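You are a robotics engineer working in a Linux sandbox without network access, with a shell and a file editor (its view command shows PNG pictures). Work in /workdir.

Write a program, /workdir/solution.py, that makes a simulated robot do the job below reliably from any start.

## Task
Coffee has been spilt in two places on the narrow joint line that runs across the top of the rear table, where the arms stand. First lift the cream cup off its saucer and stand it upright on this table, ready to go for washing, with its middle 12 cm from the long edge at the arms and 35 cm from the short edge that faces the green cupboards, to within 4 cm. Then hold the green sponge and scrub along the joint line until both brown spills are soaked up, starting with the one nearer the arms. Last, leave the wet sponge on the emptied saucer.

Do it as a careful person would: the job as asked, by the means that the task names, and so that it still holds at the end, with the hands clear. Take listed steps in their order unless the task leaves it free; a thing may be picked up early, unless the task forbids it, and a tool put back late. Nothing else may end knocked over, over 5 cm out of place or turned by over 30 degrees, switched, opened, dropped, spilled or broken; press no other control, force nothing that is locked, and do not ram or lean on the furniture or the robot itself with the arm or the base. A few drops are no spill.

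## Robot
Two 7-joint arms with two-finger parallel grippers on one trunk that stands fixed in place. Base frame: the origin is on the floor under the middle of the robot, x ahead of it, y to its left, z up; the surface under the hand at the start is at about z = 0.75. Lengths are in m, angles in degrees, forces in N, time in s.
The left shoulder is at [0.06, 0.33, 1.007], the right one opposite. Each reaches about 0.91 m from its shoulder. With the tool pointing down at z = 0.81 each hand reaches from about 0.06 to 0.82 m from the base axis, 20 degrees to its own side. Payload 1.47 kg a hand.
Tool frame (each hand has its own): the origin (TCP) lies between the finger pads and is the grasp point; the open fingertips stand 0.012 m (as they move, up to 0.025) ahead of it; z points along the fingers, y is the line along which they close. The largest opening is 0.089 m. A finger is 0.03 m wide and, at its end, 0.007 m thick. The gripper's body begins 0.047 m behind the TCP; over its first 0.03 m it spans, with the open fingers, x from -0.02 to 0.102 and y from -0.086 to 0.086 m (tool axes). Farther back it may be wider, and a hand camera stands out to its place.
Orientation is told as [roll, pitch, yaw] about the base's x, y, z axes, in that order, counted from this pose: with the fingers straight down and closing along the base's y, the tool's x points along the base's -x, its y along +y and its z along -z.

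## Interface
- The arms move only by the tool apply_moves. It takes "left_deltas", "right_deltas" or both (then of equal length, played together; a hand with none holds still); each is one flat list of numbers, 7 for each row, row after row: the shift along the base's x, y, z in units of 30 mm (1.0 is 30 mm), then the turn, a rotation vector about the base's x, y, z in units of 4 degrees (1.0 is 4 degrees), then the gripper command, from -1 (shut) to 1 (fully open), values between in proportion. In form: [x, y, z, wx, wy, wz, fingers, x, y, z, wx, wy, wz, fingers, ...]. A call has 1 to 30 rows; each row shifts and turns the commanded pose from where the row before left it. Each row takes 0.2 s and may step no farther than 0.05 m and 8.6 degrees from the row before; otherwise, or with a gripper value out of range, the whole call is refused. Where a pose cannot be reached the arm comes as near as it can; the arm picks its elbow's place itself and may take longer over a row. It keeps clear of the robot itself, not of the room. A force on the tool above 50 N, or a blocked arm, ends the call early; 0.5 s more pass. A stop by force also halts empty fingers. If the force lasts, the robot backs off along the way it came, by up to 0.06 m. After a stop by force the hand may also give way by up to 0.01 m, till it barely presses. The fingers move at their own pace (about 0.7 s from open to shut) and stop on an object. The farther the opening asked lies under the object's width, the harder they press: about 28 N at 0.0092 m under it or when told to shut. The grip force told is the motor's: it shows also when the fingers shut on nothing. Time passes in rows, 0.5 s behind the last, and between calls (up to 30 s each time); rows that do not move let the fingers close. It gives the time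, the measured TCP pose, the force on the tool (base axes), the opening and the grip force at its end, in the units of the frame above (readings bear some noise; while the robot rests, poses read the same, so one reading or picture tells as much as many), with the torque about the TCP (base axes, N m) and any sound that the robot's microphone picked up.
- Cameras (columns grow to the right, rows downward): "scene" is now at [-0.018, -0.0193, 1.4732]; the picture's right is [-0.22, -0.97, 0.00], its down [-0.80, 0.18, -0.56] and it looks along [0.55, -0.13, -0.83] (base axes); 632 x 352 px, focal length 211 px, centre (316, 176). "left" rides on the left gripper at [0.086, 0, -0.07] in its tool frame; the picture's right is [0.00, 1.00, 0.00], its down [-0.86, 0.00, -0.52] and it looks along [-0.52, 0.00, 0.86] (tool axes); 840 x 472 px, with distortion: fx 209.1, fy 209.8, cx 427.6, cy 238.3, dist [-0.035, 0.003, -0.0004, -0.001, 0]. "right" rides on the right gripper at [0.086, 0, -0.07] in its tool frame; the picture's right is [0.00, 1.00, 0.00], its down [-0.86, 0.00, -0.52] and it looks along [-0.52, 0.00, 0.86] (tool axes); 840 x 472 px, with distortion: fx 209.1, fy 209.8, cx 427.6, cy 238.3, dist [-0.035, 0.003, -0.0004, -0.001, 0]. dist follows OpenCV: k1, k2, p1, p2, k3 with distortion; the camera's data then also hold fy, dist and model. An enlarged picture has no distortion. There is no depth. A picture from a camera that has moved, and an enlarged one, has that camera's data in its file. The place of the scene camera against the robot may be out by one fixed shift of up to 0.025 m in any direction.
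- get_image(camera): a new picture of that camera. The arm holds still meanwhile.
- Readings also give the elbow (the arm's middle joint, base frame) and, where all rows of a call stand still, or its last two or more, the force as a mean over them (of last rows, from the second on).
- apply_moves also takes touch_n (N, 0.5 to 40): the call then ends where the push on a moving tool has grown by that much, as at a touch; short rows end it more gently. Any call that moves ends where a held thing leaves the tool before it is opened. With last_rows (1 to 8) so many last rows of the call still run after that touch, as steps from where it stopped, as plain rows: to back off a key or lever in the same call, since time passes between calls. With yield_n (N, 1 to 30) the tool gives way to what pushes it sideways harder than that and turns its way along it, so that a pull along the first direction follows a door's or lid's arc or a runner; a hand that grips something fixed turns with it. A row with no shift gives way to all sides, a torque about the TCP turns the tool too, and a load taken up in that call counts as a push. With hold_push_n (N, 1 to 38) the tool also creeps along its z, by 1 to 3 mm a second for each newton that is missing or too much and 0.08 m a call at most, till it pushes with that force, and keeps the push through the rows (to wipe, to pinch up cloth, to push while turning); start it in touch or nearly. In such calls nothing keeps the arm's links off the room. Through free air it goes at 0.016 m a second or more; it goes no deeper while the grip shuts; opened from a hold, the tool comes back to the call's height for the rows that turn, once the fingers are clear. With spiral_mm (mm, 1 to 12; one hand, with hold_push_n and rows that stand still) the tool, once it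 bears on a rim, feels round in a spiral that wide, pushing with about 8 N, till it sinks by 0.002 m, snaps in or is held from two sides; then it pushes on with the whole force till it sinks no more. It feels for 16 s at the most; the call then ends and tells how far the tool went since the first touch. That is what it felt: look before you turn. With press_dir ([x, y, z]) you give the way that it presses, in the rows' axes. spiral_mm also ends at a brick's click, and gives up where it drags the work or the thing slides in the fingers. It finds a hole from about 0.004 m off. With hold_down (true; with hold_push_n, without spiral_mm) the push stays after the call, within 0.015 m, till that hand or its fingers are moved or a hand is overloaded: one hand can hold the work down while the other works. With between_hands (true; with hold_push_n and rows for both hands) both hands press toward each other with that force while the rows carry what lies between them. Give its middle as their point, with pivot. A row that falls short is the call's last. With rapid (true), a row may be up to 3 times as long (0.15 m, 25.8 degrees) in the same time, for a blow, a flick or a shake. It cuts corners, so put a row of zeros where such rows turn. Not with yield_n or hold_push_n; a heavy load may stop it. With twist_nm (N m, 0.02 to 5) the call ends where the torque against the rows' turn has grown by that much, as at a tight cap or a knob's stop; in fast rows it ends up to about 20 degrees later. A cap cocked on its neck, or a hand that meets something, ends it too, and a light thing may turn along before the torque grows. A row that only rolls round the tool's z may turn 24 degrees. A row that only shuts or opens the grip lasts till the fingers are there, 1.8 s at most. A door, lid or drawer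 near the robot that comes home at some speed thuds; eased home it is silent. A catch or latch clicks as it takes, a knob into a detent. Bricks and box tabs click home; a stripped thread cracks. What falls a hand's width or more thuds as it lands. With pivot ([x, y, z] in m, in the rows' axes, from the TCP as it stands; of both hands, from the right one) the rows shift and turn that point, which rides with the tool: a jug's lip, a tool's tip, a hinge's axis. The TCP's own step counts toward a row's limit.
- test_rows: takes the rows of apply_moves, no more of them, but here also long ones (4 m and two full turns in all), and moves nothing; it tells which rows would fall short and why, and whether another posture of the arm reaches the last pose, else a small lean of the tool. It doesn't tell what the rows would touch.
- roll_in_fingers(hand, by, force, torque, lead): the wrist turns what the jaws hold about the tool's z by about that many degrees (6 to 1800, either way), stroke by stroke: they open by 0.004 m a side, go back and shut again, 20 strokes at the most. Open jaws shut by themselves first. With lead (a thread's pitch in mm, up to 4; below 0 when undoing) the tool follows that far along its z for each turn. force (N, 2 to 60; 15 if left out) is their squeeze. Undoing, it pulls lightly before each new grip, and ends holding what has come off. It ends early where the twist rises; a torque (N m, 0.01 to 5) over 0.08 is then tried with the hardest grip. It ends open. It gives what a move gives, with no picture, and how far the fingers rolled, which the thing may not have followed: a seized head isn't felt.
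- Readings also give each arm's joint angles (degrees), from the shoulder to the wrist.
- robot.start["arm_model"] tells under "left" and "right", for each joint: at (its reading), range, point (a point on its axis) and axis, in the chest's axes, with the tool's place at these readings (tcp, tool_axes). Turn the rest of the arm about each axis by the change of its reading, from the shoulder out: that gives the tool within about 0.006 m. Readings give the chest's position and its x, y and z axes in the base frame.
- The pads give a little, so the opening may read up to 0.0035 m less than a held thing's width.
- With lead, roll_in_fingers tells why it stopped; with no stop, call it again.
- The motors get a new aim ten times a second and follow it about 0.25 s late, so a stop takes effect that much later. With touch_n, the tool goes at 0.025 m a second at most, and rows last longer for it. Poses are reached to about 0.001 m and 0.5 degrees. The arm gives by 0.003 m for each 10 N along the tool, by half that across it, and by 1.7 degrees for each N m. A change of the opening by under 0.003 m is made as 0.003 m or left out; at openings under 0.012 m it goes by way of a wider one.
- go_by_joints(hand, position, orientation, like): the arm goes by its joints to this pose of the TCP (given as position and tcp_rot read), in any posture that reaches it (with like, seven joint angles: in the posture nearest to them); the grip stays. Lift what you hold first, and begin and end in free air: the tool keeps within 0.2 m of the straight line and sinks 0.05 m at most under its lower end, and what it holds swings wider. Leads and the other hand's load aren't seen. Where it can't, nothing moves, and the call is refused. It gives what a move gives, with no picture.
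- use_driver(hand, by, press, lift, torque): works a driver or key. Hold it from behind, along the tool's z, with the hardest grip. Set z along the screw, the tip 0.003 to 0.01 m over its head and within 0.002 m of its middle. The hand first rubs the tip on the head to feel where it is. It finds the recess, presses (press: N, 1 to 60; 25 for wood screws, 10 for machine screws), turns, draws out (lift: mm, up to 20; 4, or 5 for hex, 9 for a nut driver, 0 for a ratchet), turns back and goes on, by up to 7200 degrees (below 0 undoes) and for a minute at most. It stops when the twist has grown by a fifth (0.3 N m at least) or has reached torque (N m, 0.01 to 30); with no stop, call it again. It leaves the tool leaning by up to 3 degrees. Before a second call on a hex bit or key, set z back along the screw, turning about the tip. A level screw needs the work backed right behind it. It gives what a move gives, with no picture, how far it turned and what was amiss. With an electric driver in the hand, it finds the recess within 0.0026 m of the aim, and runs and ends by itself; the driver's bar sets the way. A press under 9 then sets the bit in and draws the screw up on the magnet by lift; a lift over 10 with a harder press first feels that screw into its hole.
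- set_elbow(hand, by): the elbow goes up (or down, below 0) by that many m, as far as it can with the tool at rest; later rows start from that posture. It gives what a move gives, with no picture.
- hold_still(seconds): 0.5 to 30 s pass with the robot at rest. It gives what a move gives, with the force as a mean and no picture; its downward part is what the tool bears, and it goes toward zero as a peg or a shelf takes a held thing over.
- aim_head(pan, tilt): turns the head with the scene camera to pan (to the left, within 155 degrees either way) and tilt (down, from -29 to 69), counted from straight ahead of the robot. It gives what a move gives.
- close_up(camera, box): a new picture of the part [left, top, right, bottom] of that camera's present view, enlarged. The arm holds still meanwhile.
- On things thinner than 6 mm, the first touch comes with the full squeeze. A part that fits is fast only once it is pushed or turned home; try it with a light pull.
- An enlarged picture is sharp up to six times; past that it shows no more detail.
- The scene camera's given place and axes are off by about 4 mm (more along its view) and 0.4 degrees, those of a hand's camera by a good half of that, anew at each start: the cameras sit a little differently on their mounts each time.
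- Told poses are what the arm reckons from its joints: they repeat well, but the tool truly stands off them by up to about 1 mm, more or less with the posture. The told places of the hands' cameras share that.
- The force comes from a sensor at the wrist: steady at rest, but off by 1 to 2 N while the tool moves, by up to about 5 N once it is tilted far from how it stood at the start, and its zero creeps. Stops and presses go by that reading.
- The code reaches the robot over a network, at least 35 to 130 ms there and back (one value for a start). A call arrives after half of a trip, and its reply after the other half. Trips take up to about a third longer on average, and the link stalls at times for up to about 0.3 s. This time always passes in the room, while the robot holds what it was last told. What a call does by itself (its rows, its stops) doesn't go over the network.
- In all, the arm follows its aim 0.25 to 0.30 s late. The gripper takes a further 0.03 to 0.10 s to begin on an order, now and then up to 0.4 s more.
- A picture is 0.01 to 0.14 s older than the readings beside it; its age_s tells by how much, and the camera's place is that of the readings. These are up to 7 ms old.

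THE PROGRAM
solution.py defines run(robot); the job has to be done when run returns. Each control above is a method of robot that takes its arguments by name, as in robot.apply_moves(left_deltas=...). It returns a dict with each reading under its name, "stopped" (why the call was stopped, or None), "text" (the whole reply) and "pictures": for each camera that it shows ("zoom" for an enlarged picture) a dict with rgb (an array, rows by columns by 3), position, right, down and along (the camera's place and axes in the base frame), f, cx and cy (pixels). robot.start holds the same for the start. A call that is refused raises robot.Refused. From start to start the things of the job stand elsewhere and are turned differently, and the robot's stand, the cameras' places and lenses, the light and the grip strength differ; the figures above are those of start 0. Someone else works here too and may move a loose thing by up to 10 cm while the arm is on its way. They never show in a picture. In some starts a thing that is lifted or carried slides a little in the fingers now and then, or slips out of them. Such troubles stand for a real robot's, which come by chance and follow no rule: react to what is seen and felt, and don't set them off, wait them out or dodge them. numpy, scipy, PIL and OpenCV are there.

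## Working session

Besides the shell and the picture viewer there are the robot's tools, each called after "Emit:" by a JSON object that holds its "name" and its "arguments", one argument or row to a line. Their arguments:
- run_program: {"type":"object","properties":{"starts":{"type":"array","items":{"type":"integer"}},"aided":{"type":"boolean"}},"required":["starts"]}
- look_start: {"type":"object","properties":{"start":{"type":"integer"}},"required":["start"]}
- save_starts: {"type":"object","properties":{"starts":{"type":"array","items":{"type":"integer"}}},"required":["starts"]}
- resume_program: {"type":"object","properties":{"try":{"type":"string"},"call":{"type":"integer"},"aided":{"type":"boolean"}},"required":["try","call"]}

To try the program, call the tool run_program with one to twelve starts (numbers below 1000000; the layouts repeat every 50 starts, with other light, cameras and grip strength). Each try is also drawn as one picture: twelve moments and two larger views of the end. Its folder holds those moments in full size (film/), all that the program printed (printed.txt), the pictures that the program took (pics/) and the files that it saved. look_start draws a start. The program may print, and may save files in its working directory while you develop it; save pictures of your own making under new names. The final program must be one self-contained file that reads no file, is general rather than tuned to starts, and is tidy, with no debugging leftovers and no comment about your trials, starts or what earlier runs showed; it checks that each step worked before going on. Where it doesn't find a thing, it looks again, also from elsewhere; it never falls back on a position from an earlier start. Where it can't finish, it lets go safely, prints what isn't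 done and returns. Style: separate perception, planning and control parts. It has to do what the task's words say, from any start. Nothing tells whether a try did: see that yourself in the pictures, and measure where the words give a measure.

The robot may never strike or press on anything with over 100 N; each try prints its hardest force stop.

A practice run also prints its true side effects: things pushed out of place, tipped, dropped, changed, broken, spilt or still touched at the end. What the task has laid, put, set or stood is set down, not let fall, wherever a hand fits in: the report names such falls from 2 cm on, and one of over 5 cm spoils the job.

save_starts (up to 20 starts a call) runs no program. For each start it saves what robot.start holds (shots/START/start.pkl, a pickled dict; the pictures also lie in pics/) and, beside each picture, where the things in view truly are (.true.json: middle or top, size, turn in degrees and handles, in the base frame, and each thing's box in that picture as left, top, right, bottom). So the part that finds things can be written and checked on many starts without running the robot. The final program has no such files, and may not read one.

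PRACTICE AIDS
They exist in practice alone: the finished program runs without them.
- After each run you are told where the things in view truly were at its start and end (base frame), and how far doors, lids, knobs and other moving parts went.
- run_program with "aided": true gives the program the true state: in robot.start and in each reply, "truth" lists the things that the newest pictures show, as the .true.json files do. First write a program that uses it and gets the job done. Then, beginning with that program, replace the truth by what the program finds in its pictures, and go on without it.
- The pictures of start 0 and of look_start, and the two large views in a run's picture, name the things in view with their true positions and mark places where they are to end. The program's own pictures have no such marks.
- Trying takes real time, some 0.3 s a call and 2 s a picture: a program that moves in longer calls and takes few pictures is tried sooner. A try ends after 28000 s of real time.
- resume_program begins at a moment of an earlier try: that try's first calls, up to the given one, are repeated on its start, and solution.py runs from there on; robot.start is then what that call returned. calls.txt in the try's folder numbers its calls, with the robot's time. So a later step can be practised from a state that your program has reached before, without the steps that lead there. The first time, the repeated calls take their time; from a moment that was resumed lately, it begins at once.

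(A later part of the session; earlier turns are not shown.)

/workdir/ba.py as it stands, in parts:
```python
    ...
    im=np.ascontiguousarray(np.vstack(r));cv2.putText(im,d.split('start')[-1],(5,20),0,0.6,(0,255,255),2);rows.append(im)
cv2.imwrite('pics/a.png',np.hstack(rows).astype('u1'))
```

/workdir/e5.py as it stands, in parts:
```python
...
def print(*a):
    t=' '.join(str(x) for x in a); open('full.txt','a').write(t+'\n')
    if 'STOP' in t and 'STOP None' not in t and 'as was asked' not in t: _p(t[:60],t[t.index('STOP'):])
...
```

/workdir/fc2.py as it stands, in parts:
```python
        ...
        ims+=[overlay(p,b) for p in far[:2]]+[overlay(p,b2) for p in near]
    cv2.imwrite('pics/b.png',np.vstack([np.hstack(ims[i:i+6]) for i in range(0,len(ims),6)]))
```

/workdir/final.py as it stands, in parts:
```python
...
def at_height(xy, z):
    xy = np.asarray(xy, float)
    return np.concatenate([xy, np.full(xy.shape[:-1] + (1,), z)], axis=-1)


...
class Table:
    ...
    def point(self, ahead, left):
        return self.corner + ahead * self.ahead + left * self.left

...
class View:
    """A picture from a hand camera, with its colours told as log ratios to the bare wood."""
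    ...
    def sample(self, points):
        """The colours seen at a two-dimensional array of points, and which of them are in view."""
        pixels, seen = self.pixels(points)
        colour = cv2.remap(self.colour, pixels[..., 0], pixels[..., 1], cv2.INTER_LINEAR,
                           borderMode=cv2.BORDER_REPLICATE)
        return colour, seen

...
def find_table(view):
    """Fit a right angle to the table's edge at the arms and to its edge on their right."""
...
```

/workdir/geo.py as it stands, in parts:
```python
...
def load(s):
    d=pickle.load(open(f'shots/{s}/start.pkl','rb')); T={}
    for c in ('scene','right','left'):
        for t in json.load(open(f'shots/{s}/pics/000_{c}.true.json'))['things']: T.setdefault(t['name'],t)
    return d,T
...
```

Emit:
{"name": "run_program", "arguments": {
  "starts": [20,21,22,23,24,25,26,27,28,29,30,31]
}}

```text
start 20: the program ran to its end; ended at 145 s after 77 calls; force stops 0; side effects: none; picture: runs/025_start20/film.png
truly, at the start (base frame, m): coffee cup middle [0.556, -0.033, 0.783], turned -55.0 degrees; rear table top [0.607, 0.2, 0.75], turned 90.0 degrees; sponge middle [0.285, 0.102, 0.766]; saucer middle [0.549, -0.023, 0.76], turned 90.0 degrees; glass pebble middle [0.276, 0.435, 0.753], turned -110.0 degrees; glass pebble middle [0.268, 0.46, 0.753], turned -30.0 degrees; glasses case lid middle [0.54, -0.178, 0.779], turned to -0.0 degrees (shut 0.0, open 95.0); glasses case middle [0.54, -0.178, 0.759], turned 114.0 degrees; plastic wrapping film middle [0.508, 0.58, 0.754], its own corners [[0.67, 0.526, 0.758], [0.592, 0.729, 0.754], [0.354, 0.624, 0.762], [0.425, 0.471, 0.782]], 90% lying open; kitchen roll middle [0.869, 0.188, 0.862], turned 90.0 degrees
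truly, at the end (base frame, m): coffee cup middle [0.368, -0.184, 0.778], turned -54.0 degrees; rear table top [0.607, 0.2, 0.75], turned 90.0 degrees; sponge middle [0.551, -0.027, 0.778]; saucer middle [0.549, -0.023, 0.76], turned 90.0 degrees; plastic wrapping film middle [0.508, 0.58, 0.754], its own corners [[0.67, 0.526, 0.758], [0.592, 0.729, 0.754], [0.354, 0.624, 0.762], [0.425, 0.471, 0.782]], 90% lying open; glasses case lid middle [0.54, -0.178, 0.779], turned to -0.0 degrees (shut 0.0, open 95.0); glasses case middle [0.54, -0.178, 0.759], turned 114.0 degrees
truly, parts that move: glasses case lid turns from 0 (shut) to 95 (open) degrees: -0 at the start, -0 to -0 on the way, -0 at the end
Done: the cup is at its place, both spills are soaked up and the sponge is on the saucer.

start 21: the program ran to its end; ended at 152 s after 78 calls; force stops 0; side effects: none; picture: runs/025_start21/film.png
truly, at the start (base frame, m): coffee cup middle [0.666, -0.033, 0.783], turned -55.0 degrees; rear table top [0.657, 0.2, 0.75], turned 90.0 degrees; sponge middle [0.453, -0.008, 0.766]; saucer middle [0.659, -0.023, 0.76], turned 90.0 degrees; glasses case lid middle [0.651, -0.178, 0.779], turned to -0.0 degrees (shut 0.0, open 95.0); glasses case middle [0.651, -0.178, 0.759], turned 114.0 degrees
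truly, at the end (base frame, m): coffee cup middle [0.422, -0.177, 0.778], turned -55.0 degrees; rear table top [0.657, 0.2, 0.75], turned 90.0 degrees; sponge middle [0.662, -0.024, 0.778]; saucer middle [0.659, -0.023, 0.76], turned 90.0 degrees; plastic wrapping film middle [0.558, 0.58, 0.754], its own corners [[0.719, 0.526, 0.758], [0.642, 0.73, 0.754], [0.404, 0.624, 0.762], [0.475, 0.471, 0.782]], 90% lying open
truly, parts that move: glasses case lid turns from 0 (shut) to 95 (open) degrees: -0 at the start, -0 to -0 on the way, -0 at the end
Done: the cup is at its place, both spills are soaked up and the sponge is on the saucer.

start 22: the program ran to its end; ended at 148 s after 75 calls; force stops 0; side effects: none; picture: runs/025_start22/film.png
truly, at the start (base frame, m): coffee cup middle [0.648, -0.109, 0.783], turned -55.0 degrees; rear table top [0.607, 0.2, 0.75], turned 90.0 degrees; sponge middle [0.312, 0.033, 0.766]; saucer middle [0.641, -0.099, 0.76], turned 90.0 degrees; glasses case lid middle [0.633, -0.254, 0.779], turned to -0.0 degrees (shut 0.0, open 95.0); glasses case middle [0.633, -0.254, 0.759], turned 114.0 degrees; glass pebble middle [0.368, 0.439, 0.753], turned 90.0 degrees
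truly, at the end (base frame, m): coffee cup middle [0.37, -0.179, 0.778], turned -55.0 degrees; rear table top [0.607, 0.2, 0.75], turned 90.0 degrees; sponge middle [0.642, -0.098, 0.778]; saucer middle [0.641, -0.099, 0.76], turned 90.0 degrees; plastic wrapping film middle [0.508, 0.58, 0.754], its own corners [[0.669, 0.526, 0.758], [0.592, 0.73, 0.754], [0.354, 0.624, 0.762], [0.425, 0.471, 0.782]], 90% lying open; glasses case lid middle [0.633, -0.254, 0.779], turned to -0.0 degrees (shut 0.0, open 95.0)
truly, parts that move: glasses case lid turns from 0 (shut) to 95 (open) degrees: -0 at the start, -0 to -0 on the way, -0 at the end; small easel prop leg turns from 0 (shut) to 39 (open) degrees: 38.9 at the start, 38.9 to 38.9 on the way, 38.9 at the end
Done: the cup is at its place, both spills are soaked up and the sponge is on the saucer.

start 23: the program ran to its end; ended at 153 s after 76 calls; force stops 0; side effects: none; picture: runs/025_start23/film.png
truly, at the start (base frame, m): coffee cup middle [0.517, -0.083, 0.783], turned -55.0 degrees; rear table top [0.607, 0.15, 0.75], turned 90.0 degrees; sponge middle [0.524, 0.092, 0.766]; saucer middle [0.51, -0.073, 0.76], turned 90.0 degrees; glasses case lid middle [0.502, -0.228, 0.779], turned to -0.0 degrees (shut 0.0, open 95.0); glasses case middle [0.502, -0.228, 0.759], turned 114.0 degrees; glass pebble middle [0.276, 0.385, 0.753], turned -110.0 degrees; glass pebble middle [0.317, 0.414, 0.753], turned 170.0 degrees; plastic wrapping film middle [0.508, 0.53, 0.754], its own corners [[0.67, 0.476, 0.758], [0.592, 0.679, 0.754], [0.354, 0.574, 0.762], [0.425, 0.421, 0.782]], 90% lying open
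truly, at the end (base frame, m): coffee cup middle [0.37, -0.222, 0.778], turned -55.0 degrees; rear table top [0.607, 0.15, 0.75], turned 90.0 degrees; sponge middle [0.511, -0.075, 0.778]; saucer middle [0.51, -0.073, 0.76], turned 90.0 degrees; plastic wrapping film middle [0.508, 0.53, 0.754], its own corners [[0.67, 0.476, 0.758], [0.592, 0.679, 0.754], [0.354, 0.574, 0.762], [0.425, 0.421, 0.782]], 90% lying open; glasses case lid middle [0.502, -0.228, 0.779], turned to -0.0 degrees (shut 0.0, open 95.0); glasses case middle [0.502, -0.228, 0.759], turned 114.0 degrees
truly, parts that move: glasses case lid turns from 0 (shut) to 95 (open) degrees: -0 at the start, -0 to -0 on the way, -0 at the end
Done: the cup is at its place, both spills are soaked up and the sponge is on the saucer.

start 24: the program ran to its end; ended at 150 s after 79 calls; force stops 0; side effects: none; picture: runs/025_start24/film.png
truly, at the start (base frame, m): coffee cup middle [0.698, -0.085, 0.783], turned -55.0 degrees; rear table top [0.657, 0.2, 0.75], turned 90.0 degrees; sponge middle [0.386, -0.024, 0.766]; saucer middle [0.691, -0.076, 0.76], turned 90.0 degrees; glass pebble middle [0.348, 0.481, 0.753], turned -150.0 degrees; glasses case lid middle [0.683, -0.231, 0.779], turned to -0.0 degrees (shut 0.0, open 95.0); glasses case middle [0.683, -0.231, 0.759], turned 114.0 degrees; plastic wrapping film middle [0.558, 0.58, 0.754], its own corners [[0.719, 0.526, 0.758], [0.642, 0.73, 0.754], [0.404, 0.624, 0.762], [0.475, 0.471, 0.782]], 90% lying open
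truly, at the end (base frame, m): coffee cup middle [0.418, -0.177, 0.778], turned -55.0 degrees; rear table top [0.657, 0.2, 0.75], turned 90.0 degrees; sponge middle [0.693, -0.076, 0.778]; saucer middle [0.691, -0.076, 0.76], turned 90.0 degrees; plastic wrapping film middle [0.558, 0.58, 0.754], its own corners [[0.719, 0.526, 0.758], [0.642, 0.73, 0.754], [0.404, 0.624, 0.762], [0.475, 0.471, 0.782]], 90% lying open
truly, parts that move: glasses case lid turns from 0 (shut) to 95 (open) degrees: -0 at the start, -0 to -0 on the way, -0 at the end; small easel prop leg turns from 0 (shut) to 39 (open) degrees: 38.9 at the start, 38.9 to 38.9 on the way, 38.9 at the end
Done: the cup is at its place, both spills are soaked up and the sponge is on the saucer.

start 25: the program ran to its end; ended at 157 s after 81 calls; force stops 0; side effects: none; picture: runs/025_start25/film.png
truly, at the start (base frame, m): coffee cup middle [0.755, -0.082, 0.783], turned -55.0 degrees; rear table top [0.657, 0.15, 0.75], turned 90.0 degrees; sponge middle [0.439, -0.096, 0.766]; saucer middle [0.748, -0.073, 0.76], turned 90.0 degrees; glass pebble middle [0.326, 0.385, 0.753], turned -110.0 degrees; glasses case lid middle [0.74, -0.228, 0.779], turned to -0.0 degrees (shut 0.0, open 95.0); glasses case middle [0.74, -0.228, 0.759], turned 114.0 degrees
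truly, at the end (base frame, m): coffee cup middle [0.421, -0.231, 0.778], turned -55.0 degrees; rear table top [0.657, 0.15, 0.75], turned 90.0 degrees; sponge middle [0.758, -0.071, 0.778]; saucer middle [0.748, -0.073, 0.76], turned 90.0 degrees; plastic wrapping film middle [0.558, 0.53, 0.754], its own corners [[0.719, 0.476, 0.758], [0.642, 0.68, 0.754], [0.404, 0.574, 0.762], [0.475, 0.421, 0.782]], 90% lying open
truly, parts that move: glasses case lid turns from 0 (shut) to 95 (open) degrees: -0 at the start, -0 to -0 on the way, -0 at the end; small easel prop leg turns from 0 (shut) to 39 (open) degrees: 38.9 at the start, 38.9 to 38.9 on the way, 38.9 at the end
Done: the cup is at its place, both spills are soaked up and the sponge is on the saucer.

start 26: the program ran to its end; ended at 265 s after 147 calls; force stops 0; side effects: none; picture: runs/025_start26/film.png
truly, at the start (base frame, m): coffee cup middle [0.468, -0.083, 0.783], turned -55.0 degrees; rear table top [0.557, 0.15, 0.75], turned 90.0 degrees; sponge middle [0.237, -0.029, 0.766]; saucer middle [0.461, -0.073, 0.76], turned 90.0 degrees; glasses case lid middle [0.452, -0.228, 0.779], turned to -0.0 degrees (shut 0.0, open 95.0); glasses case middle [0.452, -0.228, 0.759], turned 114.0 degrees; glass pebble middle [0.226, 0.385, 0.753], turned -110.0 degrees; kitchen roll middle [0.819, 0.139, 0.862], turned 90.0 degrees
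truly, at the end (base frame, m): coffee cup middle [0.313, -0.223, 0.778], turned -47.0 degrees; rear table top [0.557, 0.15, 0.75], turned 90.0 degrees; sponge middle [0.461, -0.073, 0.778]; saucer middle [0.461, -0.073, 0.76], turned 90.0 degrees; plastic wrapping film middle [0.458, 0.53, 0.754], its own corners [[0.619, 0.476, 0.758], [0.542, 0.68, 0.754], [0.304, 0.574, 0.762], [0.375, 0.421, 0.782]], 90% lying open; glasses case lid middle [0.452, -0.228, 0.779], turned to -0.0 degrees (shut 0.0, open 95.0); glasses case middle [0.452, -0.228, 0.759], turned 114.0 degrees
truly, parts that move: glasses case lid turns from 0 (shut) to 95 (open) degrees: -0 at the start, -0 to -0 on the way, -0 at the end
Setback: the cup slipped out of the fingers.
Setback: the cup slipped out of the fingers.
Done: the cup is at its place, both spills are soaked up and the sponge is on the saucer.

start 27: the program ran to its end; ended at 150 s after 76 calls; force stops 0; side effects: none; picture: runs/025_start27/film.png
truly, at the start (base frame, m): coffee cup middle [0.598, -0.073, 0.783], turned -55.0 degrees; rear table top [0.557, 0.2, 0.75], turned 90.0 degrees; sponge middle [0.461, -0.234, 0.766]; saucer middle [0.591, -0.063, 0.76], turned 90.0 degrees; glasses case lid middle [0.583, -0.217, 0.779], turned to -0.0 degrees (shut 0.0, open 95.0); glasses case middle [0.583, -0.217, 0.759], turned 114.0 degrees
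truly, at the end (base frame, m): coffee cup middle [0.317, -0.179, 0.778], turned -53.0 degrees; rear table top [0.557, 0.2, 0.75], turned 90.0 degrees; sponge middle [0.594, -0.065, 0.778]; saucer middle [0.591, -0.063, 0.76], turned 90.0 degrees; plastic wrapping film middle [0.458, 0.58, 0.754], its own corners [[0.619, 0.526, 0.758], [0.542, 0.73, 0.754], [0.304, 0.624, 0.762], [0.375, 0.471, 0.782]], 90% lying open; glasses case lid middle [0.583, -0.217, 0.779], turned to -0.0 degrees (shut 0.0, open 95.0); glasses case middle [0.583, -0.217, 0.759], turned 114.0 degrees
truly, parts that move: glasses case lid turns from 0 (shut) to 95 (open) degrees: -0 at the start, -0 to -0 on the way, -0 at the end; small easel prop leg turns from 0 (shut) to 39 (open) degrees: 38.9 at the start, 38.9 to 38.9 on the way, 38.9 at the end
Done: the cup is at its place, both spills are soaked up and the sponge is on the saucer.

start 28: the program ran to its end; ended at 198 s after 109 calls; force stops 0; side effects: none; picture: runs/025_start28/film.png
truly, at the start (base frame, m): coffee cup middle [0.615, 0.017, 0.783], turned -55.0 degrees; rear table top [0.657, 0.25, 0.75], turned 90.0 degrees; sponge middle [0.405, 0.127, 0.766]; saucer middle [0.608, 0.027, 0.76], turned 90.0 degrees; glasses case lid middle [0.6, -0.128, 0.779], turned to -0.0 degrees (shut 0.0, open 95.0); glasses case middle [0.6, -0.128, 0.759], turned 114.0 degrees; glass pebble middle [0.325, 0.485, 0.753], turned -110.0 degrees
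truly, at the end (base frame, m): coffee cup middle [0.419, -0.129, 0.778], turned -52.0 degrees; rear table top [0.657, 0.25, 0.75], turned 90.0 degrees; sponge middle [0.613, 0.025, 0.778]; saucer middle [0.608, 0.027, 0.76], turned 90.0 degrees; plastic wrapping film middle [0.558, 0.63, 0.754], its own corners [[0.719, 0.576, 0.758], [0.642, 0.78, 0.754], [0.404, 0.674, 0.762], [0.475, 0.521, 0.782]], 90% lying open
truly, parts that move: glasses case lid turns from 0 (shut) to 95 (open) degrees: -0 at the start, -0 to -0 on the way, -0 at the end
Setback: the cup slipped out of the fingers.
Done: the cup is at its place, both spills are soaked up and the sponge is on the saucer.

start 29: the program ran to its end; ended at 145 s after 76 calls; force stops 0; side effects: none; picture: runs/025_start29/film.png
truly, at the start (base frame, m): coffee cup middle [0.51, -0.033, 0.783], turned -55.0 degrees; rear table top [0.607, 0.2, 0.75], turned 90.0 degrees; sponge middle [0.306, -0.026, 0.766]; saucer middle [0.503, -0.023, 0.76], turned 90.0 degrees; glasses case lid middle [0.495, -0.178, 0.779], turned to -0.0 degrees (shut 0.0, open 95.0); glasses case middle [0.495, -0.178, 0.759], turned 114.0 degrees
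truly, at the end (base frame, m): coffee cup middle [0.368, -0.178, 0.778], turned -53.0 degrees; rear table top [0.607, 0.2, 0.75], turned 90.0 degrees; sponge middle [0.507, -0.025, 0.778]; saucer middle [0.503, -0.023, 0.76], turned 90.0 degrees; plastic wrapping film middle [0.508, 0.58, 0.754], its own corners [[0.669, 0.526, 0.758], [0.592, 0.73, 0.754], [0.354, 0.624, 0.762], [0.425, 0.471, 0.782]], 90% lying open; glasses case lid middle [0.495, -0.178, 0.779], turned to -0.0 degrees (shut 0.0, open 95.0); glasses case middle [0.495, -0.178, 0.759], turned 114.0 degrees
truly, parts that move: glasses case lid turns from 0 (shut) to 95 (open) degrees: -0 at the start, -0 to -0 on the way, -0 at the end
Done: the cup is at its place, both spills are soaked up and the sponge is on the saucer.

start 30: the program ran to its end; ended at 151 s after 76 calls; force stops 0; side effects: none; picture: runs/025_start30/film.png
truly, at the start (base frame, m): coffee cup middle [0.605, -0.033, 0.783], turned -55.0 degrees; rear table top [0.607, 0.2, 0.75], turned 90.0 degrees; sponge middle [0.444, 0.018, 0.766]; saucer middle [0.598, -0.023, 0.76], turned 90.0 degrees; glasses case lid middle [0.589, -0.178, 0.779], turned to -0.0 degrees (shut 0.0, open 95.0); glasses case middle [0.589, -0.178, 0.759], turned 114.0 degrees; silk tulip middle [0.795, -0.362, 0.762], turned -88.0 degrees; dinner candle middle [0.87, -0.35, 0.761], turned 96.0 degrees
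truly, at the end (base frame, m): coffee cup middle [0.367, -0.179, 0.778], turned -54.0 degrees; rear table top [0.607, 0.2, 0.75], turned 90.0 degrees; sponge middle [0.601, -0.025, 0.778]; saucer middle [0.598, -0.023, 0.76], turned 90.0 degrees; plastic wrapping film middle [0.508, 0.58, 0.754], its own corners [[0.669, 0.526, 0.758], [0.592, 0.73, 0.754], [0.354, 0.624, 0.762], [0.425, 0.471, 0.782]], 90% lying open; glasses case lid middle [0.589, -0.178, 0.779], turned to -0.0 degrees (shut 0.0, open 95.0)
truly, parts that move: glasses case lid turns from 0 (shut) to 95 (open) degrees: -0 at the start, -0 to -0 on the way, -0 at the end
Done: the cup is at its place, both spills are soaked up and the sponge is on the saucer.

start 31: the program ran to its end; ended at 161 s after 78 calls; force stops 0; side effects: none; picture: runs/025_start31/film.png
truly, at the start (base frame, m): coffee cup middle [0.683, -0.032, 0.783], turned -55.0 degrees; rear table top [0.607, 0.2, 0.75], turned 90.0 degrees; sponge middle [0.504, -0.166, 0.766]; saucer middle [0.676, -0.023, 0.76], turned 90.0 degrees; glasses case lid middle [0.667, -0.178, 0.779], turned to -0.0 degrees (shut 0.0, open 95.0); glasses case middle [0.667, -0.178, 0.759], turned 114.0 degrees; silk tulip middle [0.795, -0.362, 0.762], turned -88.0 degrees; dinner candle middle [0.87, -0.35, 0.761], turned 96.0 degrees; glass pebble middle [0.275, 0.435, 0.753], turned -110.0 degrees
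truly, at the end (base frame, m): coffee cup middle [0.366, -0.181, 0.778], turned -55.0 degrees; rear table top [0.607, 0.2, 0.75], turned 90.0 degrees; sponge middle [0.675, -0.021, 0.778]; saucer middle [0.676, -0.023, 0.76], turned 90.0 degrees; plastic wrapping film middle [0.508, 0.58, 0.754], its own corners [[0.669, 0.526, 0.758], [0.592, 0.73, 0.754], [0.354, 0.624, 0.762], [0.425, 0.471, 0.782]], 90% lying open
truly, parts that move: glasses case lid turns from 0 (shut) to 95 (open) degrees: -0 at the start, -0 to -0 on the way, -0 at the end; small easel prop leg turns from 0 (shut) to 39 (open) degrees: 38.9 at the start, 38.9 to 38.9 on the way, 38.9 at the end
Done: the cup is at its place, both spills are soaked up and the sponge is on the saucer.
```

```bash
cd /workdir && cat > chk.py <<'EOF'
import sys,glob,json
from final import *
def view(f):
    p=json.load(open(f[:-4]+'.json'));p['rgb']=cv2.imread(f)[...,::-1];return View(p,False)
rows=[]
for d in sys.argv[1:]:
    R=sorted(glob.glob(d+'/pics/*_right.png'))[1:]
    tb=find_table(view(R[0]));r=[]
    for f in (R[0],R[-1]):
        v=view(f);a,l=np.meshgrid(np.arange(0.58,0.02,-0.0016),np.arange(0.82,0.64,-0.0016),indexing='ij');g=tb.point(a[...,None],l[...,None])
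        col,seen=v.sample(at_height(g,0.75));r.append(np.clip(col[...,::-1]*300+140,0,255)*seen[...,None])
    im=np.ascontiguousarray(np.vstack(r));cv2.putText(im,d.split('start')[-1],(5,20),0,0.6,(0,255,255),2);rows.append(im)
cv2.imwrite('pics/a.png',np.hstack(rows).astype('u1'))
E=[]
for d in sys.argv[1:]:
    im=cv2.imread(sorted(glob.glob(d+'/film/*.png'))[-1]);h,w=im.shape[:2]
    im=cv2.resize(im,(420,int(420*h/w)),interpolation=cv2.INTER_AREA);cv2.putText(im,d.split('start')[-1],(5,20),0,0.6,(0,255,255),2);E.append(im)
while len(E)%4: E.append(E[0]*0)
cv2.imwrite('pics/b.png',np.vstack([np.hstack(E[i:i+4]) for i in range(0,len(E),4)]))
EOF
python3 chk.py runs/025_start*; python3 - <<'EOF'
import numpy as np
D={20:((.368,-.184),(.607,.2),(.551,-.027),(.549,-.023)),21:((.422,-.177),(.657,.2),(.662,-.024),(.659,-.023)),22:((.37,-.179),(.607,.2),(.642,-.098),(.641,-.099)),23:((.37,-.222),(.607,.15),(.511,-.075),(.51,-.073)),24:((.418,-.177),(.657,.2),(.693,-.076),(.691,-.076)),25:((.421,-.231),(.657,.15),(.758,-.071),(.748,-.073)),26:((.313,-.223),(.557,.15),(.461,-.073),(.461,-.073)),27:((.317,-.179),(.557,.2),(.594,-.065),(.591,-.063)),28:((.419,-.129),(.657,.25),(.613,.025),(.608,.027)),29:((.368,-.178),(.607,.2),(.507,-.025),(.503,-.023)),30:((.367,-.179),(.607,.2),(.601,-.025),(.598,-.023)),31:((.366,-.181),(.607,.2),(.675,-.021),(.676,-.023))}
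for k,(c,t,s,u) in D.items(): print(k,'cup %.1f cm, sponge %.1f cm'%(100*np.linalg.norm(np.subtract(c,t)+(.247,.37)),100*np.linalg.norm(np.subtract(s,u))),end=' | ')
EOF
```

```text
20 cup 1.6 cm, sponge 0.4 cm | 21 cup 1.4 cm, sponge 0.3 cm | 22 cup 1.3 cm, sponge 0.1 cm | 23 cup 1.0 cm, sponge 0.2 cm | 24 cup 1.1 cm, sponge 0.2 cm | 25 cup 1.6 cm, sponge 1.0 cm | 26 cup 0.4 cm, sponge 0.0 cm | 27 cup 1.1 cm, sponge 0.4 cm | 28 cup 1.3 cm, sponge 0.5 cm | 29 cup 1.1 cm, sponge 0.4 cm | 30 cup 1.1 cm, sponge 0.4 cm | 31 cup 1.3 cm, sponge 0.2 cm | 
```

View /workdir/pics/a.png

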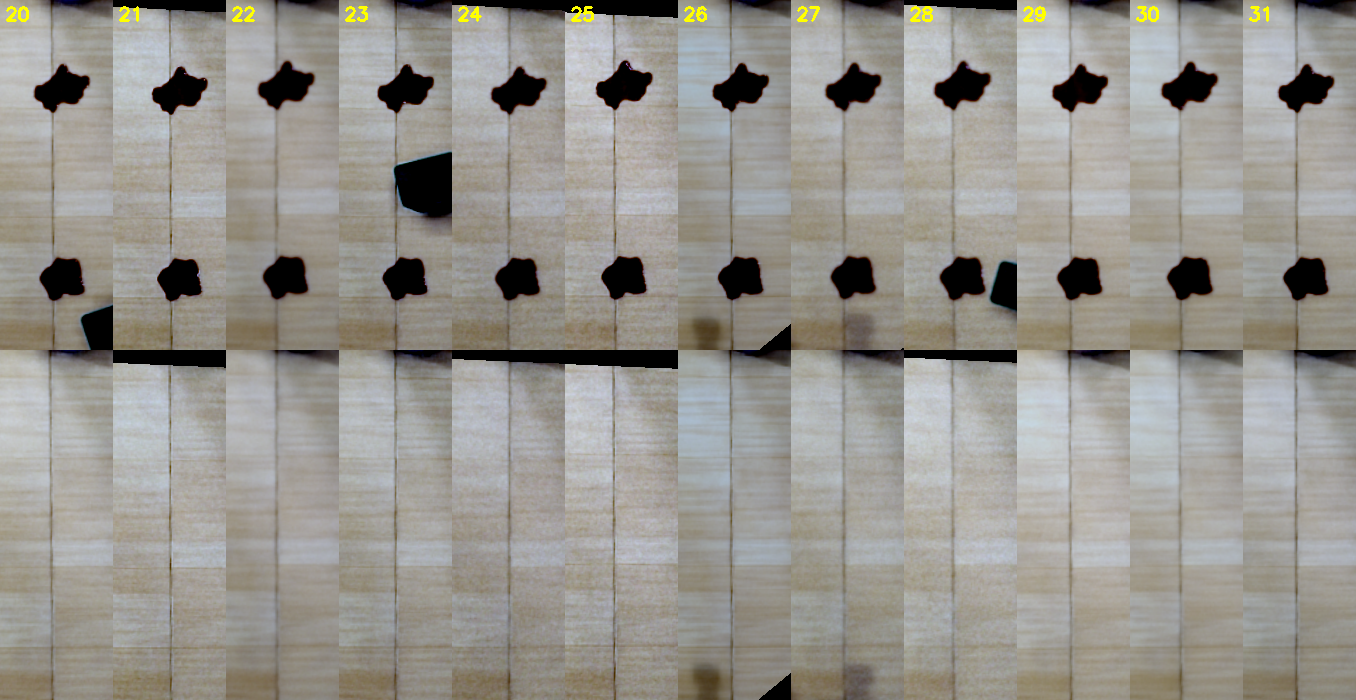

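View /workdir/pics/b.png

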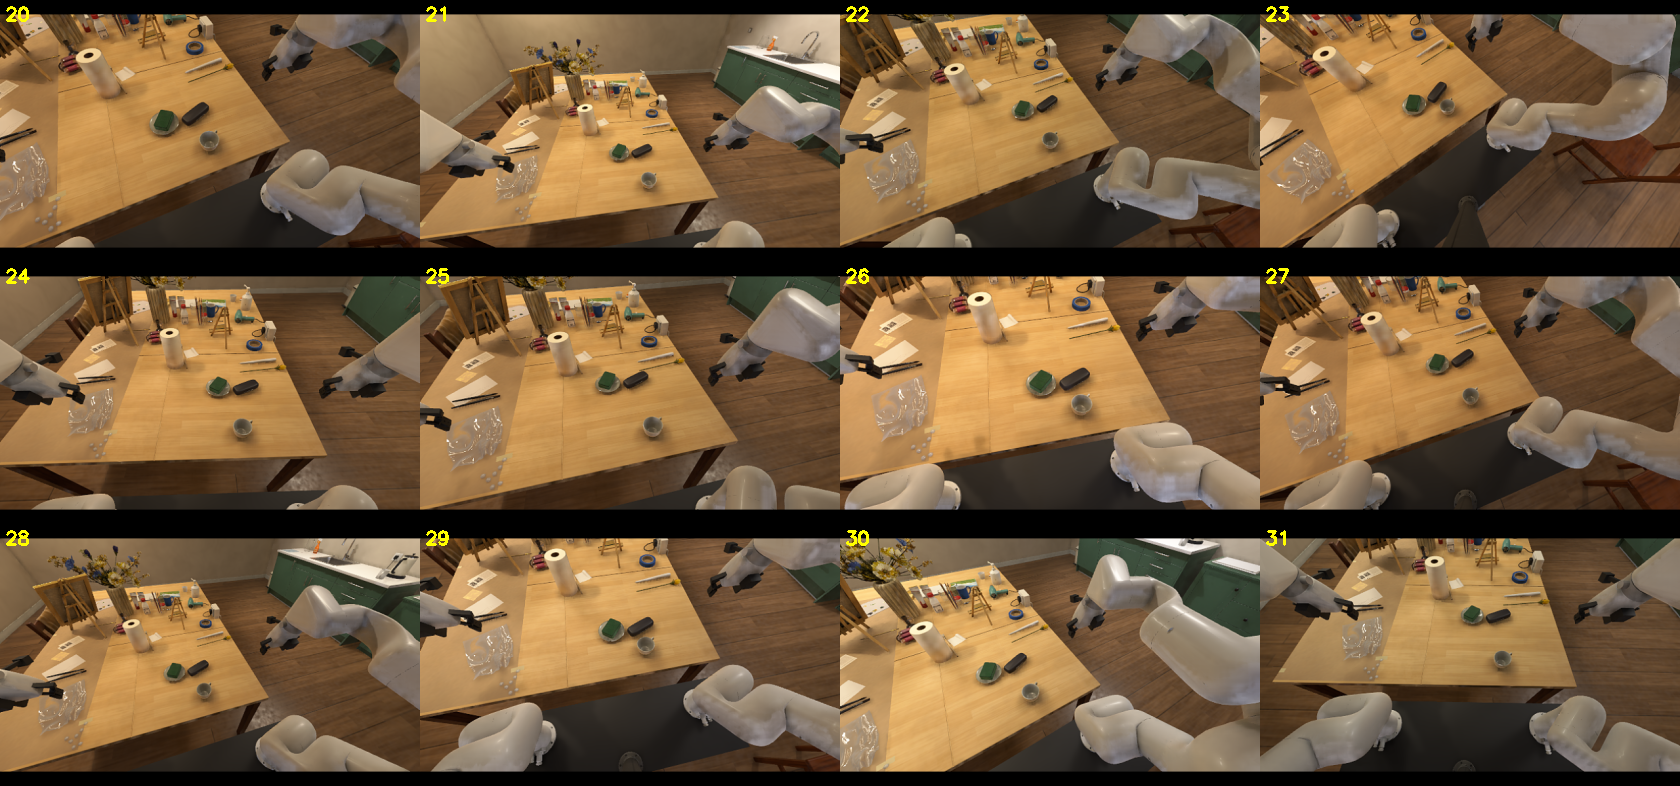

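Emit:
{"name": "run_program", "arguments": {
  "starts": [32,33,34,35,36,37,38,39,40,41,42,43]
}}

```text
start 32: the program ran to its end; ended at 149 s after 75 calls; force stops 0; side effects: none; picture: runs/026_start32/film.png
truly, at the start (base frame, m): coffee cup middle [0.598, -0.076, 0.783], turned -55.0 degrees; rear table top [0.557, 0.2, 0.75], turned 90.0 degrees; sponge middle [0.426, -0.027, 0.766]; saucer middle [0.591, -0.066, 0.76], turned 90.0 degrees; glasses case lid middle [0.583, -0.221, 0.779], turned to -0.0 degrees (shut 0.0, open 95.0); glasses case middle [0.583, -0.221, 0.759], turned 114.0 degrees
truly, at the end (base frame, m): coffee cup middle [0.319, -0.18, 0.778], turned -54.0 degrees; rear table top [0.557, 0.2, 0.75], turned 90.0 degrees; sponge middle [0.593, -0.066, 0.778]; saucer middle [0.591, -0.066, 0.76], turned 90.0 degrees; plastic wrapping film middle [0.458, 0.58, 0.754], its own corners [[0.619, 0.526, 0.758], [0.542, 0.73, 0.754], [0.304, 0.624, 0.762], [0.375, 0.471, 0.782]], 90% lying open; glasses case lid middle [0.583, -0.221, 0.779], turned to -0.0 degrees (shut 0.0, open 95.0); glasses case middle [0.583, -0.221, 0.759], turned 114.0 degrees
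truly, parts that move: glasses case lid turns from 0 (shut) to 95 (open) degrees: -0 at the start, -0 to -0 on the way, -0 at the end; small easel prop leg turns from 0 (shut) to 39 (open) degrees: 38.9 at the start, 38.9 to 38.9 on the way, 38.9 at the end
Done: the cup is at its place, both spills are soaked up and the sponge is on the saucer.

start 33: the program ran to its end; ended at 147 s after 75 calls; force stops 0; side effects: none; picture: runs/026_start33/film.png
truly, at the start (base frame, m): coffee cup middle [0.698, -0.11, 0.783], turned -55.0 degrees; rear table top [0.657, 0.2, 0.75], turned 90.0 degrees; sponge middle [0.569, 0.169, 0.766]; saucer middle [0.691, -0.101, 0.76], turned 90.0 degrees; glasses case lid middle [0.683, -0.256, 0.779], turned to -0.0 degrees (shut 0.0, open 95.0); glasses case middle [0.683, -0.256, 0.759], turned 114.0 degrees
truly, at the end (base frame, m): coffee cup middle [0.418, -0.179, 0.778], turned -55.0 degrees; rear table top [0.657, 0.2, 0.75], turned 90.0 degrees; sponge middle [0.693, -0.102, 0.778]; saucer middle [0.691, -0.101, 0.76], turned 90.0 degrees; plastic wrapping film middle [0.558, 0.58, 0.754], its own corners [[0.719, 0.526, 0.758], [0.642, 0.73, 0.754], [0.404, 0.624, 0.762], [0.475, 0.471, 0.782]], 90% lying open
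truly, parts that move: glasses case lid turns from 0 (shut) to 95 (open) degrees: -0 at the start, -0 to -0 on the way, -0 at the end; small easel prop leg turns from 0 (shut) to 39 (open) degrees: 38.9 at the start, 38.9 to 38.9 on the way, 38.9 at the end
Done: the cup is at its place, both spills are soaked up and the sponge is on the saucer.

start 34: the program ran to its end; ended at 151 s after 75 calls; force stops 0; side effects: none; picture: runs/026_start34/film.png
truly, at the start (base frame, m): coffee cup middle [0.698, -0.132, 0.783], turned -55.0 degrees; rear table top [0.657, 0.15, 0.75], turned 90.0 degrees; sponge middle [0.564, 0.136, 0.766]; saucer middle [0.691, -0.123, 0.76], turned 90.0 degrees; glass pebble middle [0.317, 0.41, 0.753], turned -30.0 degrees; glass pebble middle [0.348, 0.431, 0.753], turned -150.0 degrees; glasses case lid middle [0.683, -0.277, 0.779], turned to -0.0 degrees (shut 0.0, open 95.0); glasses case middle [0.683, -0.277, 0.759], turned 114.0 degrees; plastic wrapping film middle [0.558, 0.53, 0.754], its own corners [[0.719, 0.476, 0.758], [0.642, 0.68, 0.754], [0.404, 0.574, 0.762], [0.475, 0.421, 0.782]], 90% lying open
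truly, at the end (base frame, m): coffee cup middle [0.419, -0.227, 0.778], turned -55.0 degrees; rear table top [0.657, 0.15, 0.75], turned 90.0 degrees; sponge middle [0.692, -0.124, 0.778]; saucer middle [0.691, -0.123, 0.76], turned 90.0 degrees; plastic wrapping film middle [0.558, 0.53, 0.754], its own corners [[0.719, 0.476, 0.758], [0.642, 0.68, 0.754], [0.404, 0.574, 0.762], [0.475, 0.421, 0.782]], 90% lying open
truly, parts that move: glasses case lid turns from 0 (shut) to 95 (open) degrees: -0 at the start, -0 to -0 on the way, -0 at the end; small easel prop leg turns from 0 (shut) to 39 (open) degrees: 38.9 at the start, 38.9 to 38.9 on the way, 38.9 at the end
Done: the cup is at its place, both spills are soaked up and the sponge is on the saucer.

start 35: the program ran to its end; ended at 393 s after 227 calls; force stops 0; side effects: none; picture: runs/026_start35/film.png
truly, at the start (base frame, m): coffee cup middle [0.629, 0.017, 0.783], turned -55.0 degrees; rear table top [0.557, 0.25, 0.75], turned 90.0 degrees; sponge middle [0.362, 0.013, 0.766]; saucer middle [0.622, 0.027, 0.76], turned 90.0 degrees; glasses case lid middle [0.614, -0.128, 0.779], turned to -0.0 degrees (shut 0.0, open 95.0); glasses case middle [0.614, -0.128, 0.759], turned 114.0 degrees
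truly, at the end (base frame, m): coffee cup middle [0.574, -0.095, 0.778], turned -111.0 degrees; rear table top [0.557, 0.25, 0.75], turned 90.0 degrees; sponge middle [0.362, 0.013, 0.766]; saucer middle [0.622, 0.027, 0.76], turned 90.0 degrees; plastic wrapping film middle [0.458, 0.63, 0.754], its own corners [[0.619, 0.576, 0.758], [0.542, 0.78, 0.754], [0.304, 0.674, 0.762], [0.375, 0.521, 0.782]], 90% lying open
truly, parts that move: glasses case lid turns from 0 (shut) to 95 (open) degrees: -0 at the start, -0 to -0 on the way, -0 at the end; small easel prop leg turns from 0 (shut) to 39 (open) degrees: 38.9 at the start, 38.9 to 38.9 on the way, 38.9 at the end
Setback: the cup slipped out of the fingers.
The cup has tipped over; standing it up.
Setback: the cup slipped out of the fingers.
Setback: the cup's place and turn did not read the same twice.
Setback: the cup's place and turn did not read the same twice.
Setback: a finger came down on the cup.
Setback: the cup's place and turn did not read the same twice.
Setback: a finger came down on the cup.
Stopped: no success in 7 attempts. Not done: standing the cup at its place; soaking up the near spill; soaking up the far spill; leaving the sponge on the saucer; making sure that the cup is still at its place.

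start 36: the program ran to its end; ended at 145 s after 75 calls; force stops 0; side effects: none; picture: runs/026_start36/film.png
truly, at the start (base frame, m): coffee cup middle [0.587, -0.083, 0.783], turned -55.0 degrees; rear table top [0.607, 0.15, 0.75], turned 90.0 degrees; sponge middle [0.397, -0.053, 0.766]; saucer middle [0.58, -0.073, 0.76], turned 90.0 degrees; glasses case lid middle [0.572, -0.228, 0.779], turned to -0.0 degrees (shut 0.0, open 95.0); glass pebble middle [0.276, 0.385, 0.753], turned -110.0 degrees; glasses case middle [0.572, -0.228, 0.759], turned 114.0 degrees; glass pebble middle [0.267, 0.41, 0.753], turned -30.0 degrees; kitchen roll middle [0.869, 0.139, 0.862], turned 90.0 degrees
truly, at the end (base frame, m): coffee cup middle [0.369, -0.23, 0.778], turned -55.0 degrees; rear table top [0.607, 0.15, 0.75], turned 90.0 degrees; sponge middle [0.58, -0.074, 0.778]; saucer middle [0.58, -0.073, 0.76], turned 90.0 degrees; plastic wrapping film middle [0.508, 0.53, 0.754], its own corners [[0.669, 0.476, 0.758], [0.592, 0.68, 0.754], [0.354, 0.574, 0.762], [0.425, 0.421, 0.782]], 90% lying open; glasses case lid middle [0.572, -0.228, 0.779], turned to -0.0 degrees (shut 0.0, open 95.0); glasses case middle [0.572, -0.228, 0.759], turned 114.0 degrees
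truly, parts that move: glasses case lid turns from 0 (shut) to 95 (open) degrees: -0 at the start, -0 to -0 on the way, -0 at the end
Done: the cup is at its place, both spills are soaked up and the sponge is on the saucer.

start 37: the program ran to its end; ended at 149 s after 79 calls; force stops 0; side effects: none; picture: runs/026_start37/film.png
truly, at the start (base frame, m): coffee cup middle [0.648, -0.102, 0.783], turned -55.0 degrees; rear table top [0.607, 0.2, 0.75], turned 90.0 degrees; sponge middle [0.575, 0.113, 0.766]; saucer middle [0.641, -0.092, 0.76], turned 90.0 degrees; glasses case lid middle [0.633, -0.247, 0.779], turned to -0.0 degrees (shut 0.0, open 95.0); glasses case middle [0.633, -0.247, 0.759], turned 114.0 degrees; glass pebble middle [0.276, 0.435, 0.753], turned -110.0 degrees
truly, at the end (base frame, m): coffee cup middle [0.371, -0.177, 0.778], turned -55.0 degrees; rear table top [0.607, 0.2, 0.75], turned 90.0 degrees; sponge middle [0.643, -0.095, 0.778]; saucer middle [0.641, -0.092, 0.76], turned 90.0 degrees; plastic wrapping film middle [0.508, 0.58, 0.754], its own corners [[0.67, 0.526, 0.758], [0.592, 0.729, 0.754], [0.354, 0.624, 0.762], [0.425, 0.471, 0.782]], 90% lying open; glasses case lid middle [0.633, -0.247, 0.779], turned to -0.0 degrees (shut 0.0, open 95.0)
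truly, parts that move: glasses case lid turns from 0 (shut) to 95 (open) degrees: -0 at the start, -0 to -0 on the way, -0 at the end; small easel prop leg turns from 0 (shut) to 39 (open) degrees: 38.9 at the start, 38.9 to 38.9 on the way, 38.9 at the end
Done: the cup is at its place, both spills are soaked up and the sponge is on the saucer.

start 38: the program ran to its end; ended at 145 s after 77 calls; force stops 0; side effects: none; picture: runs/026_start38/film.png
truly, at the start (base frame, m): coffee cup middle [0.648, -0.064, 0.783], turned -55.0 degrees; rear table top [0.607, 0.2, 0.75], turned 90.0 degrees; sponge middle [0.461, -0.021, 0.766]; saucer middle [0.641, -0.054, 0.76], turned 90.0 degrees; glasses case lid middle [0.633, -0.208, 0.779], turned to -0.0 degrees (shut 0.0, open 95.0); glasses case middle [0.633, -0.208, 0.759], turned 114.0 degrees; glass pebble middle [0.276, 0.435, 0.753], turned -110.0 degrees
truly, at the end (base frame, m): coffee cup middle [0.37, -0.177, 0.778], turned -53.0 degrees; rear table top [0.607, 0.2, 0.75], turned 90.0 degrees; sponge middle [0.643, -0.055, 0.778]; saucer middle [0.641, -0.054, 0.76], turned 90.0 degrees; plastic wrapping film middle [0.508, 0.58, 0.754], its own corners [[0.67, 0.526, 0.758], [0.592, 0.729, 0.754], [0.354, 0.624, 0.762], [0.425, 0.471, 0.782]], 90% lying open
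truly, parts that move: glasses case lid turns from 0 (shut) to 95 (open) degrees: -0 at the start, -0 to -0 on the way, -0 at the end; small easel prop leg turns from 0 (shut) to 39 (open) degrees: 38.9 at the start, 38.9 to 38.9 on the way, 38.9 at the end
Done: the cup is at its place, both spills are soaked up and the sponge is on the saucer.

start 39: the program ran to its end; ended at 150 s after 77 calls; force stops 0; side effects: none; picture: runs/026_start39/film.png
truly, at the start (base frame, m): coffee cup middle [0.525, 0.017, 0.783], turned -55.0 degrees; rear table top [0.607, 0.25, 0.75], turned 90.0 degrees; sponge middle [0.517, 0.16, 0.766]; saucer middle [0.518, 0.027, 0.76], turned 90.0 degrees; glasses case lid middle [0.509, -0.128, 0.779], turned to -0.0 degrees (shut 0.0, open 95.0); glasses case middle [0.509, -0.128, 0.759], turned 114.0 degrees; kitchen roll middle [0.869, 0.238, 0.862], turned 90.0 degrees; glass pebble middle [0.339, 0.499, 0.753], turned 130.0 degrees; plastic wrapping film middle [0.508, 0.63, 0.754], its own corners [[0.67, 0.576, 0.758], [0.592, 0.779, 0.754], [0.354, 0.674, 0.762], [0.425, 0.521, 0.782]], 90% lying open
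truly, at the end (base frame, m): coffee cup middle [0.37, -0.126, 0.778], turned -54.0 degrees; rear table top [0.607, 0.25, 0.75], turned 90.0 degrees; sponge middle [0.521, 0.024, 0.778]; saucer middle [0.518, 0.027, 0.76], turned 90.0 degrees; plastic wrapping film middle [0.508, 0.63, 0.754], its own corners [[0.67, 0.576, 0.758], [0.592, 0.779, 0.754], [0.354, 0.674, 0.762], [0.425, 0.521, 0.782]], 90% lying open; glasses case lid middle [0.509, -0.128, 0.779], turned to -0.0 degrees (shut 0.0, open 95.0)
truly, parts that move: glasses case lid turns from 0 (shut) to 95 (open) degrees: -0 at the start, -0 to -0 on the way, -0 at the end
Done: the cup is at its place, both spills are soaked up and the sponge is on the saucer.

start 40: the program ran to its end; ended at 147 s after 77 calls; force stops 0; side effects: none; picture: runs/026_start40/film.png
truly, at the start (base frame, m): coffee cup middle [0.67, 0.018, 0.783], turned -55.0 degrees; rear table top [0.657, 0.25, 0.75], turned 90.0 degrees; sponge middle [0.418, 0.147, 0.766]; saucer middle [0.663, 0.027, 0.76], turned 90.0 degrees
truly, at the end (base frame, m): coffee cup middle [0.418, -0.13, 0.778], turned -55.0 degrees; rear table top [0.657, 0.25, 0.75], turned 90.0 degrees; sponge middle [0.667, 0.026, 0.778]; saucer middle [0.663, 0.027, 0.76], turned 90.0 degrees; plastic wrapping film middle [0.558, 0.63, 0.754], its own corners [[0.719, 0.576, 0.758], [0.642, 0.78, 0.754], [0.404, 0.674, 0.762], [0.475, 0.521, 0.782]], 90% lying open
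truly, parts that move: glasses case lid turns from 0 (shut) to 95 (open) degrees: -0 at the start, -0 to -0 on the way, -0 at the end
Done: the cup is at its place, both spills are soaked up and the sponge is on the saucer.

start 41: the program ran to its end; ended at 150 s after 75 calls; force stops 0; side effects: none; picture: runs/026_start41/film.png
truly, at the start (base frame, m): coffee cup middle [0.598, -0.118, 0.783], turned -55.0 degrees; rear table top [0.557, 0.2, 0.75], turned 90.0 degrees; sponge middle [0.455, 0.111, 0.766]; saucer middle [0.591, -0.108, 0.76], turned 90.0 degrees; glasses case lid middle [0.583, -0.262, 0.779], turned to -0.0 degrees (shut 0.0, open 95.0); glasses case middle [0.583, -0.262, 0.759], turned 114.0 degrees; glass pebble middle [0.318, 0.439, 0.753], turned 90.0 degrees; glass pebble middle [0.289, 0.449, 0.753], turned 130.0 degrees; kitchen roll middle [0.819, 0.189, 0.862], turned 90.0 degrees; glass pebble middle [0.225, 0.435, 0.753], turned -110.0 degrees; glass pebble middle [0.248, 0.481, 0.753], turned -150.0 degrees; glass pebble middle [0.267, 0.504, 0.753], turned -70.0 degrees
truly, at the end (base frame, m): coffee cup middle [0.318, -0.181, 0.778], turned -54.0 degrees; rear table top [0.557, 0.2, 0.75], turned 90.0 degrees; sponge middle [0.594, -0.111, 0.778]; saucer middle [0.591, -0.108, 0.76], turned 90.0 degrees; plastic wrapping film middle [0.458, 0.58, 0.754], its own corners [[0.619, 0.526, 0.758], [0.542, 0.73, 0.754], [0.304, 0.624, 0.762], [0.375, 0.471, 0.782]], 90% lying open; glasses case lid middle [0.583, -0.262, 0.779], turned to -0.0 degrees (shut 0.0, open 95.0); glasses case middle [0.583, -0.262, 0.759], turned 114.0 degrees
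truly, parts that move: glasses case lid turns from 0 (shut) to 95 (open) degrees: -0 at the start, -0 to -0 on the way, -0 at the end; small easel prop leg turns from 0 (shut) to 39 (open) degrees: 38.9 at the start, 38.9 to 38.9 on the way, 38.9 at the end
Done: the cup is at its place, both spills are soaked up and the sponge is on the saucer.

start 42: the program ran to its end; ended at 144 s after 75 calls; force stops 0; side effects: none; picture: runs/026_start42/film.png
truly, at the start (base frame, m): coffee cup middle [0.548, -0.033, 0.783], turned -55.0 degrees; rear table top [0.607, 0.2, 0.75], turned 90.0 degrees; sponge middle [0.406, 0.055, 0.766]; saucer middle [0.541, -0.023, 0.76], turned 90.0 degrees; glasses case lid middle [0.532, -0.178, 0.779], turned to -0.0 degrees (shut 0.0, open 95.0); glasses case middle [0.532, -0.178, 0.759], turned 114.0 degrees; glass pebble middle [0.368, 0.439, 0.753], turned 90.0 degrees
truly, at the end (base frame, m): coffee cup middle [0.369, -0.179, 0.778], turned -55.0 degrees; rear table top [0.607, 0.2, 0.75], turned 90.0 degrees; sponge middle [0.544, -0.025, 0.778]; saucer middle [0.541, -0.023, 0.76], turned 90.0 degrees; plastic wrapping film middle [0.508, 0.58, 0.754], its own corners [[0.669, 0.526, 0.758], [0.592, 0.73, 0.754], [0.354, 0.624, 0.762], [0.425, 0.471, 0.782]], 90% lying open; glasses case lid middle [0.532, -0.178, 0.779], turned to -0.0 degrees (shut 0.0, open 95.0); glasses case middle [0.532, -0.178, 0.759], turned 114.0 degrees
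truly, parts that move: glasses case lid turns from 0 (shut) to 95 (open) degrees: -0 at the start, -0 to -0 on the way, -0 at the end
Done: the cup is at its place, both spills are soaked up and the sponge is on the saucer.

start 43: the program ran to its end; ended at 144 s after 75 calls; force stops 0; side effects: none; picture: runs/026_start43/film.png
truly, at the start (base frame, m): coffee cup middle [0.552, -0.033, 0.783], turned -55.0 degrees; rear table top [0.557, 0.2, 0.75], turned 90.0 degrees; sponge middle [0.461, 0.181, 0.766]; saucer middle [0.545, -0.023, 0.76], turned 90.0 degrees; glasses case lid middle [0.536, -0.178, 0.779], turned to -0.0 degrees (shut 0.0, open 95.0); glasses case middle [0.536, -0.178, 0.759], turned 114.0 degrees; kitchen roll middle [0.819, 0.188, 0.862], turned 90.0 degrees; plastic wrapping film middle [0.458, 0.58, 0.754], its own corners [[0.62, 0.526, 0.758], [0.542, 0.729, 0.754], [0.304, 0.624, 0.762], [0.375, 0.471, 0.782]], 90% lying open; flat paintbrush middle [0.67, 0.639, 0.755], turned -81.0 degrees; round paintbrush middle [0.704, 0.653, 0.755], turned -88.0 degrees
truly, at the end (base frame, m): coffee cup middle [0.318, -0.179, 0.778], turned -55.0 degrees; rear table top [0.557, 0.2, 0.75], turned 90.0 degrees; sponge middle [0.549, -0.026, 0.778]; saucer middle [0.545, -0.023, 0.76], turned 90.0 degrees; plastic wrapping film middle [0.458, 0.58, 0.754], its own corners [[0.62, 0.526, 0.758], [0.542, 0.729, 0.754], [0.304, 0.624, 0.762], [0.375, 0.471, 0.782]], 90% lying open; glasses case lid middle [0.536, -0.178, 0.779], turned to -0.0 degrees (shut 0.0, open 95.0); glasses case middle [0.536, -0.178, 0.759], turned 114.0 degrees
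truly, parts that move: glasses case lid turns from 0 (shut) to 95 (open) degrees: -0 at the start, -0 to -0 on the way, -0 at the end
Done: the cup is at its place, both spills are soaked up and the sponge is on the saucer.
```

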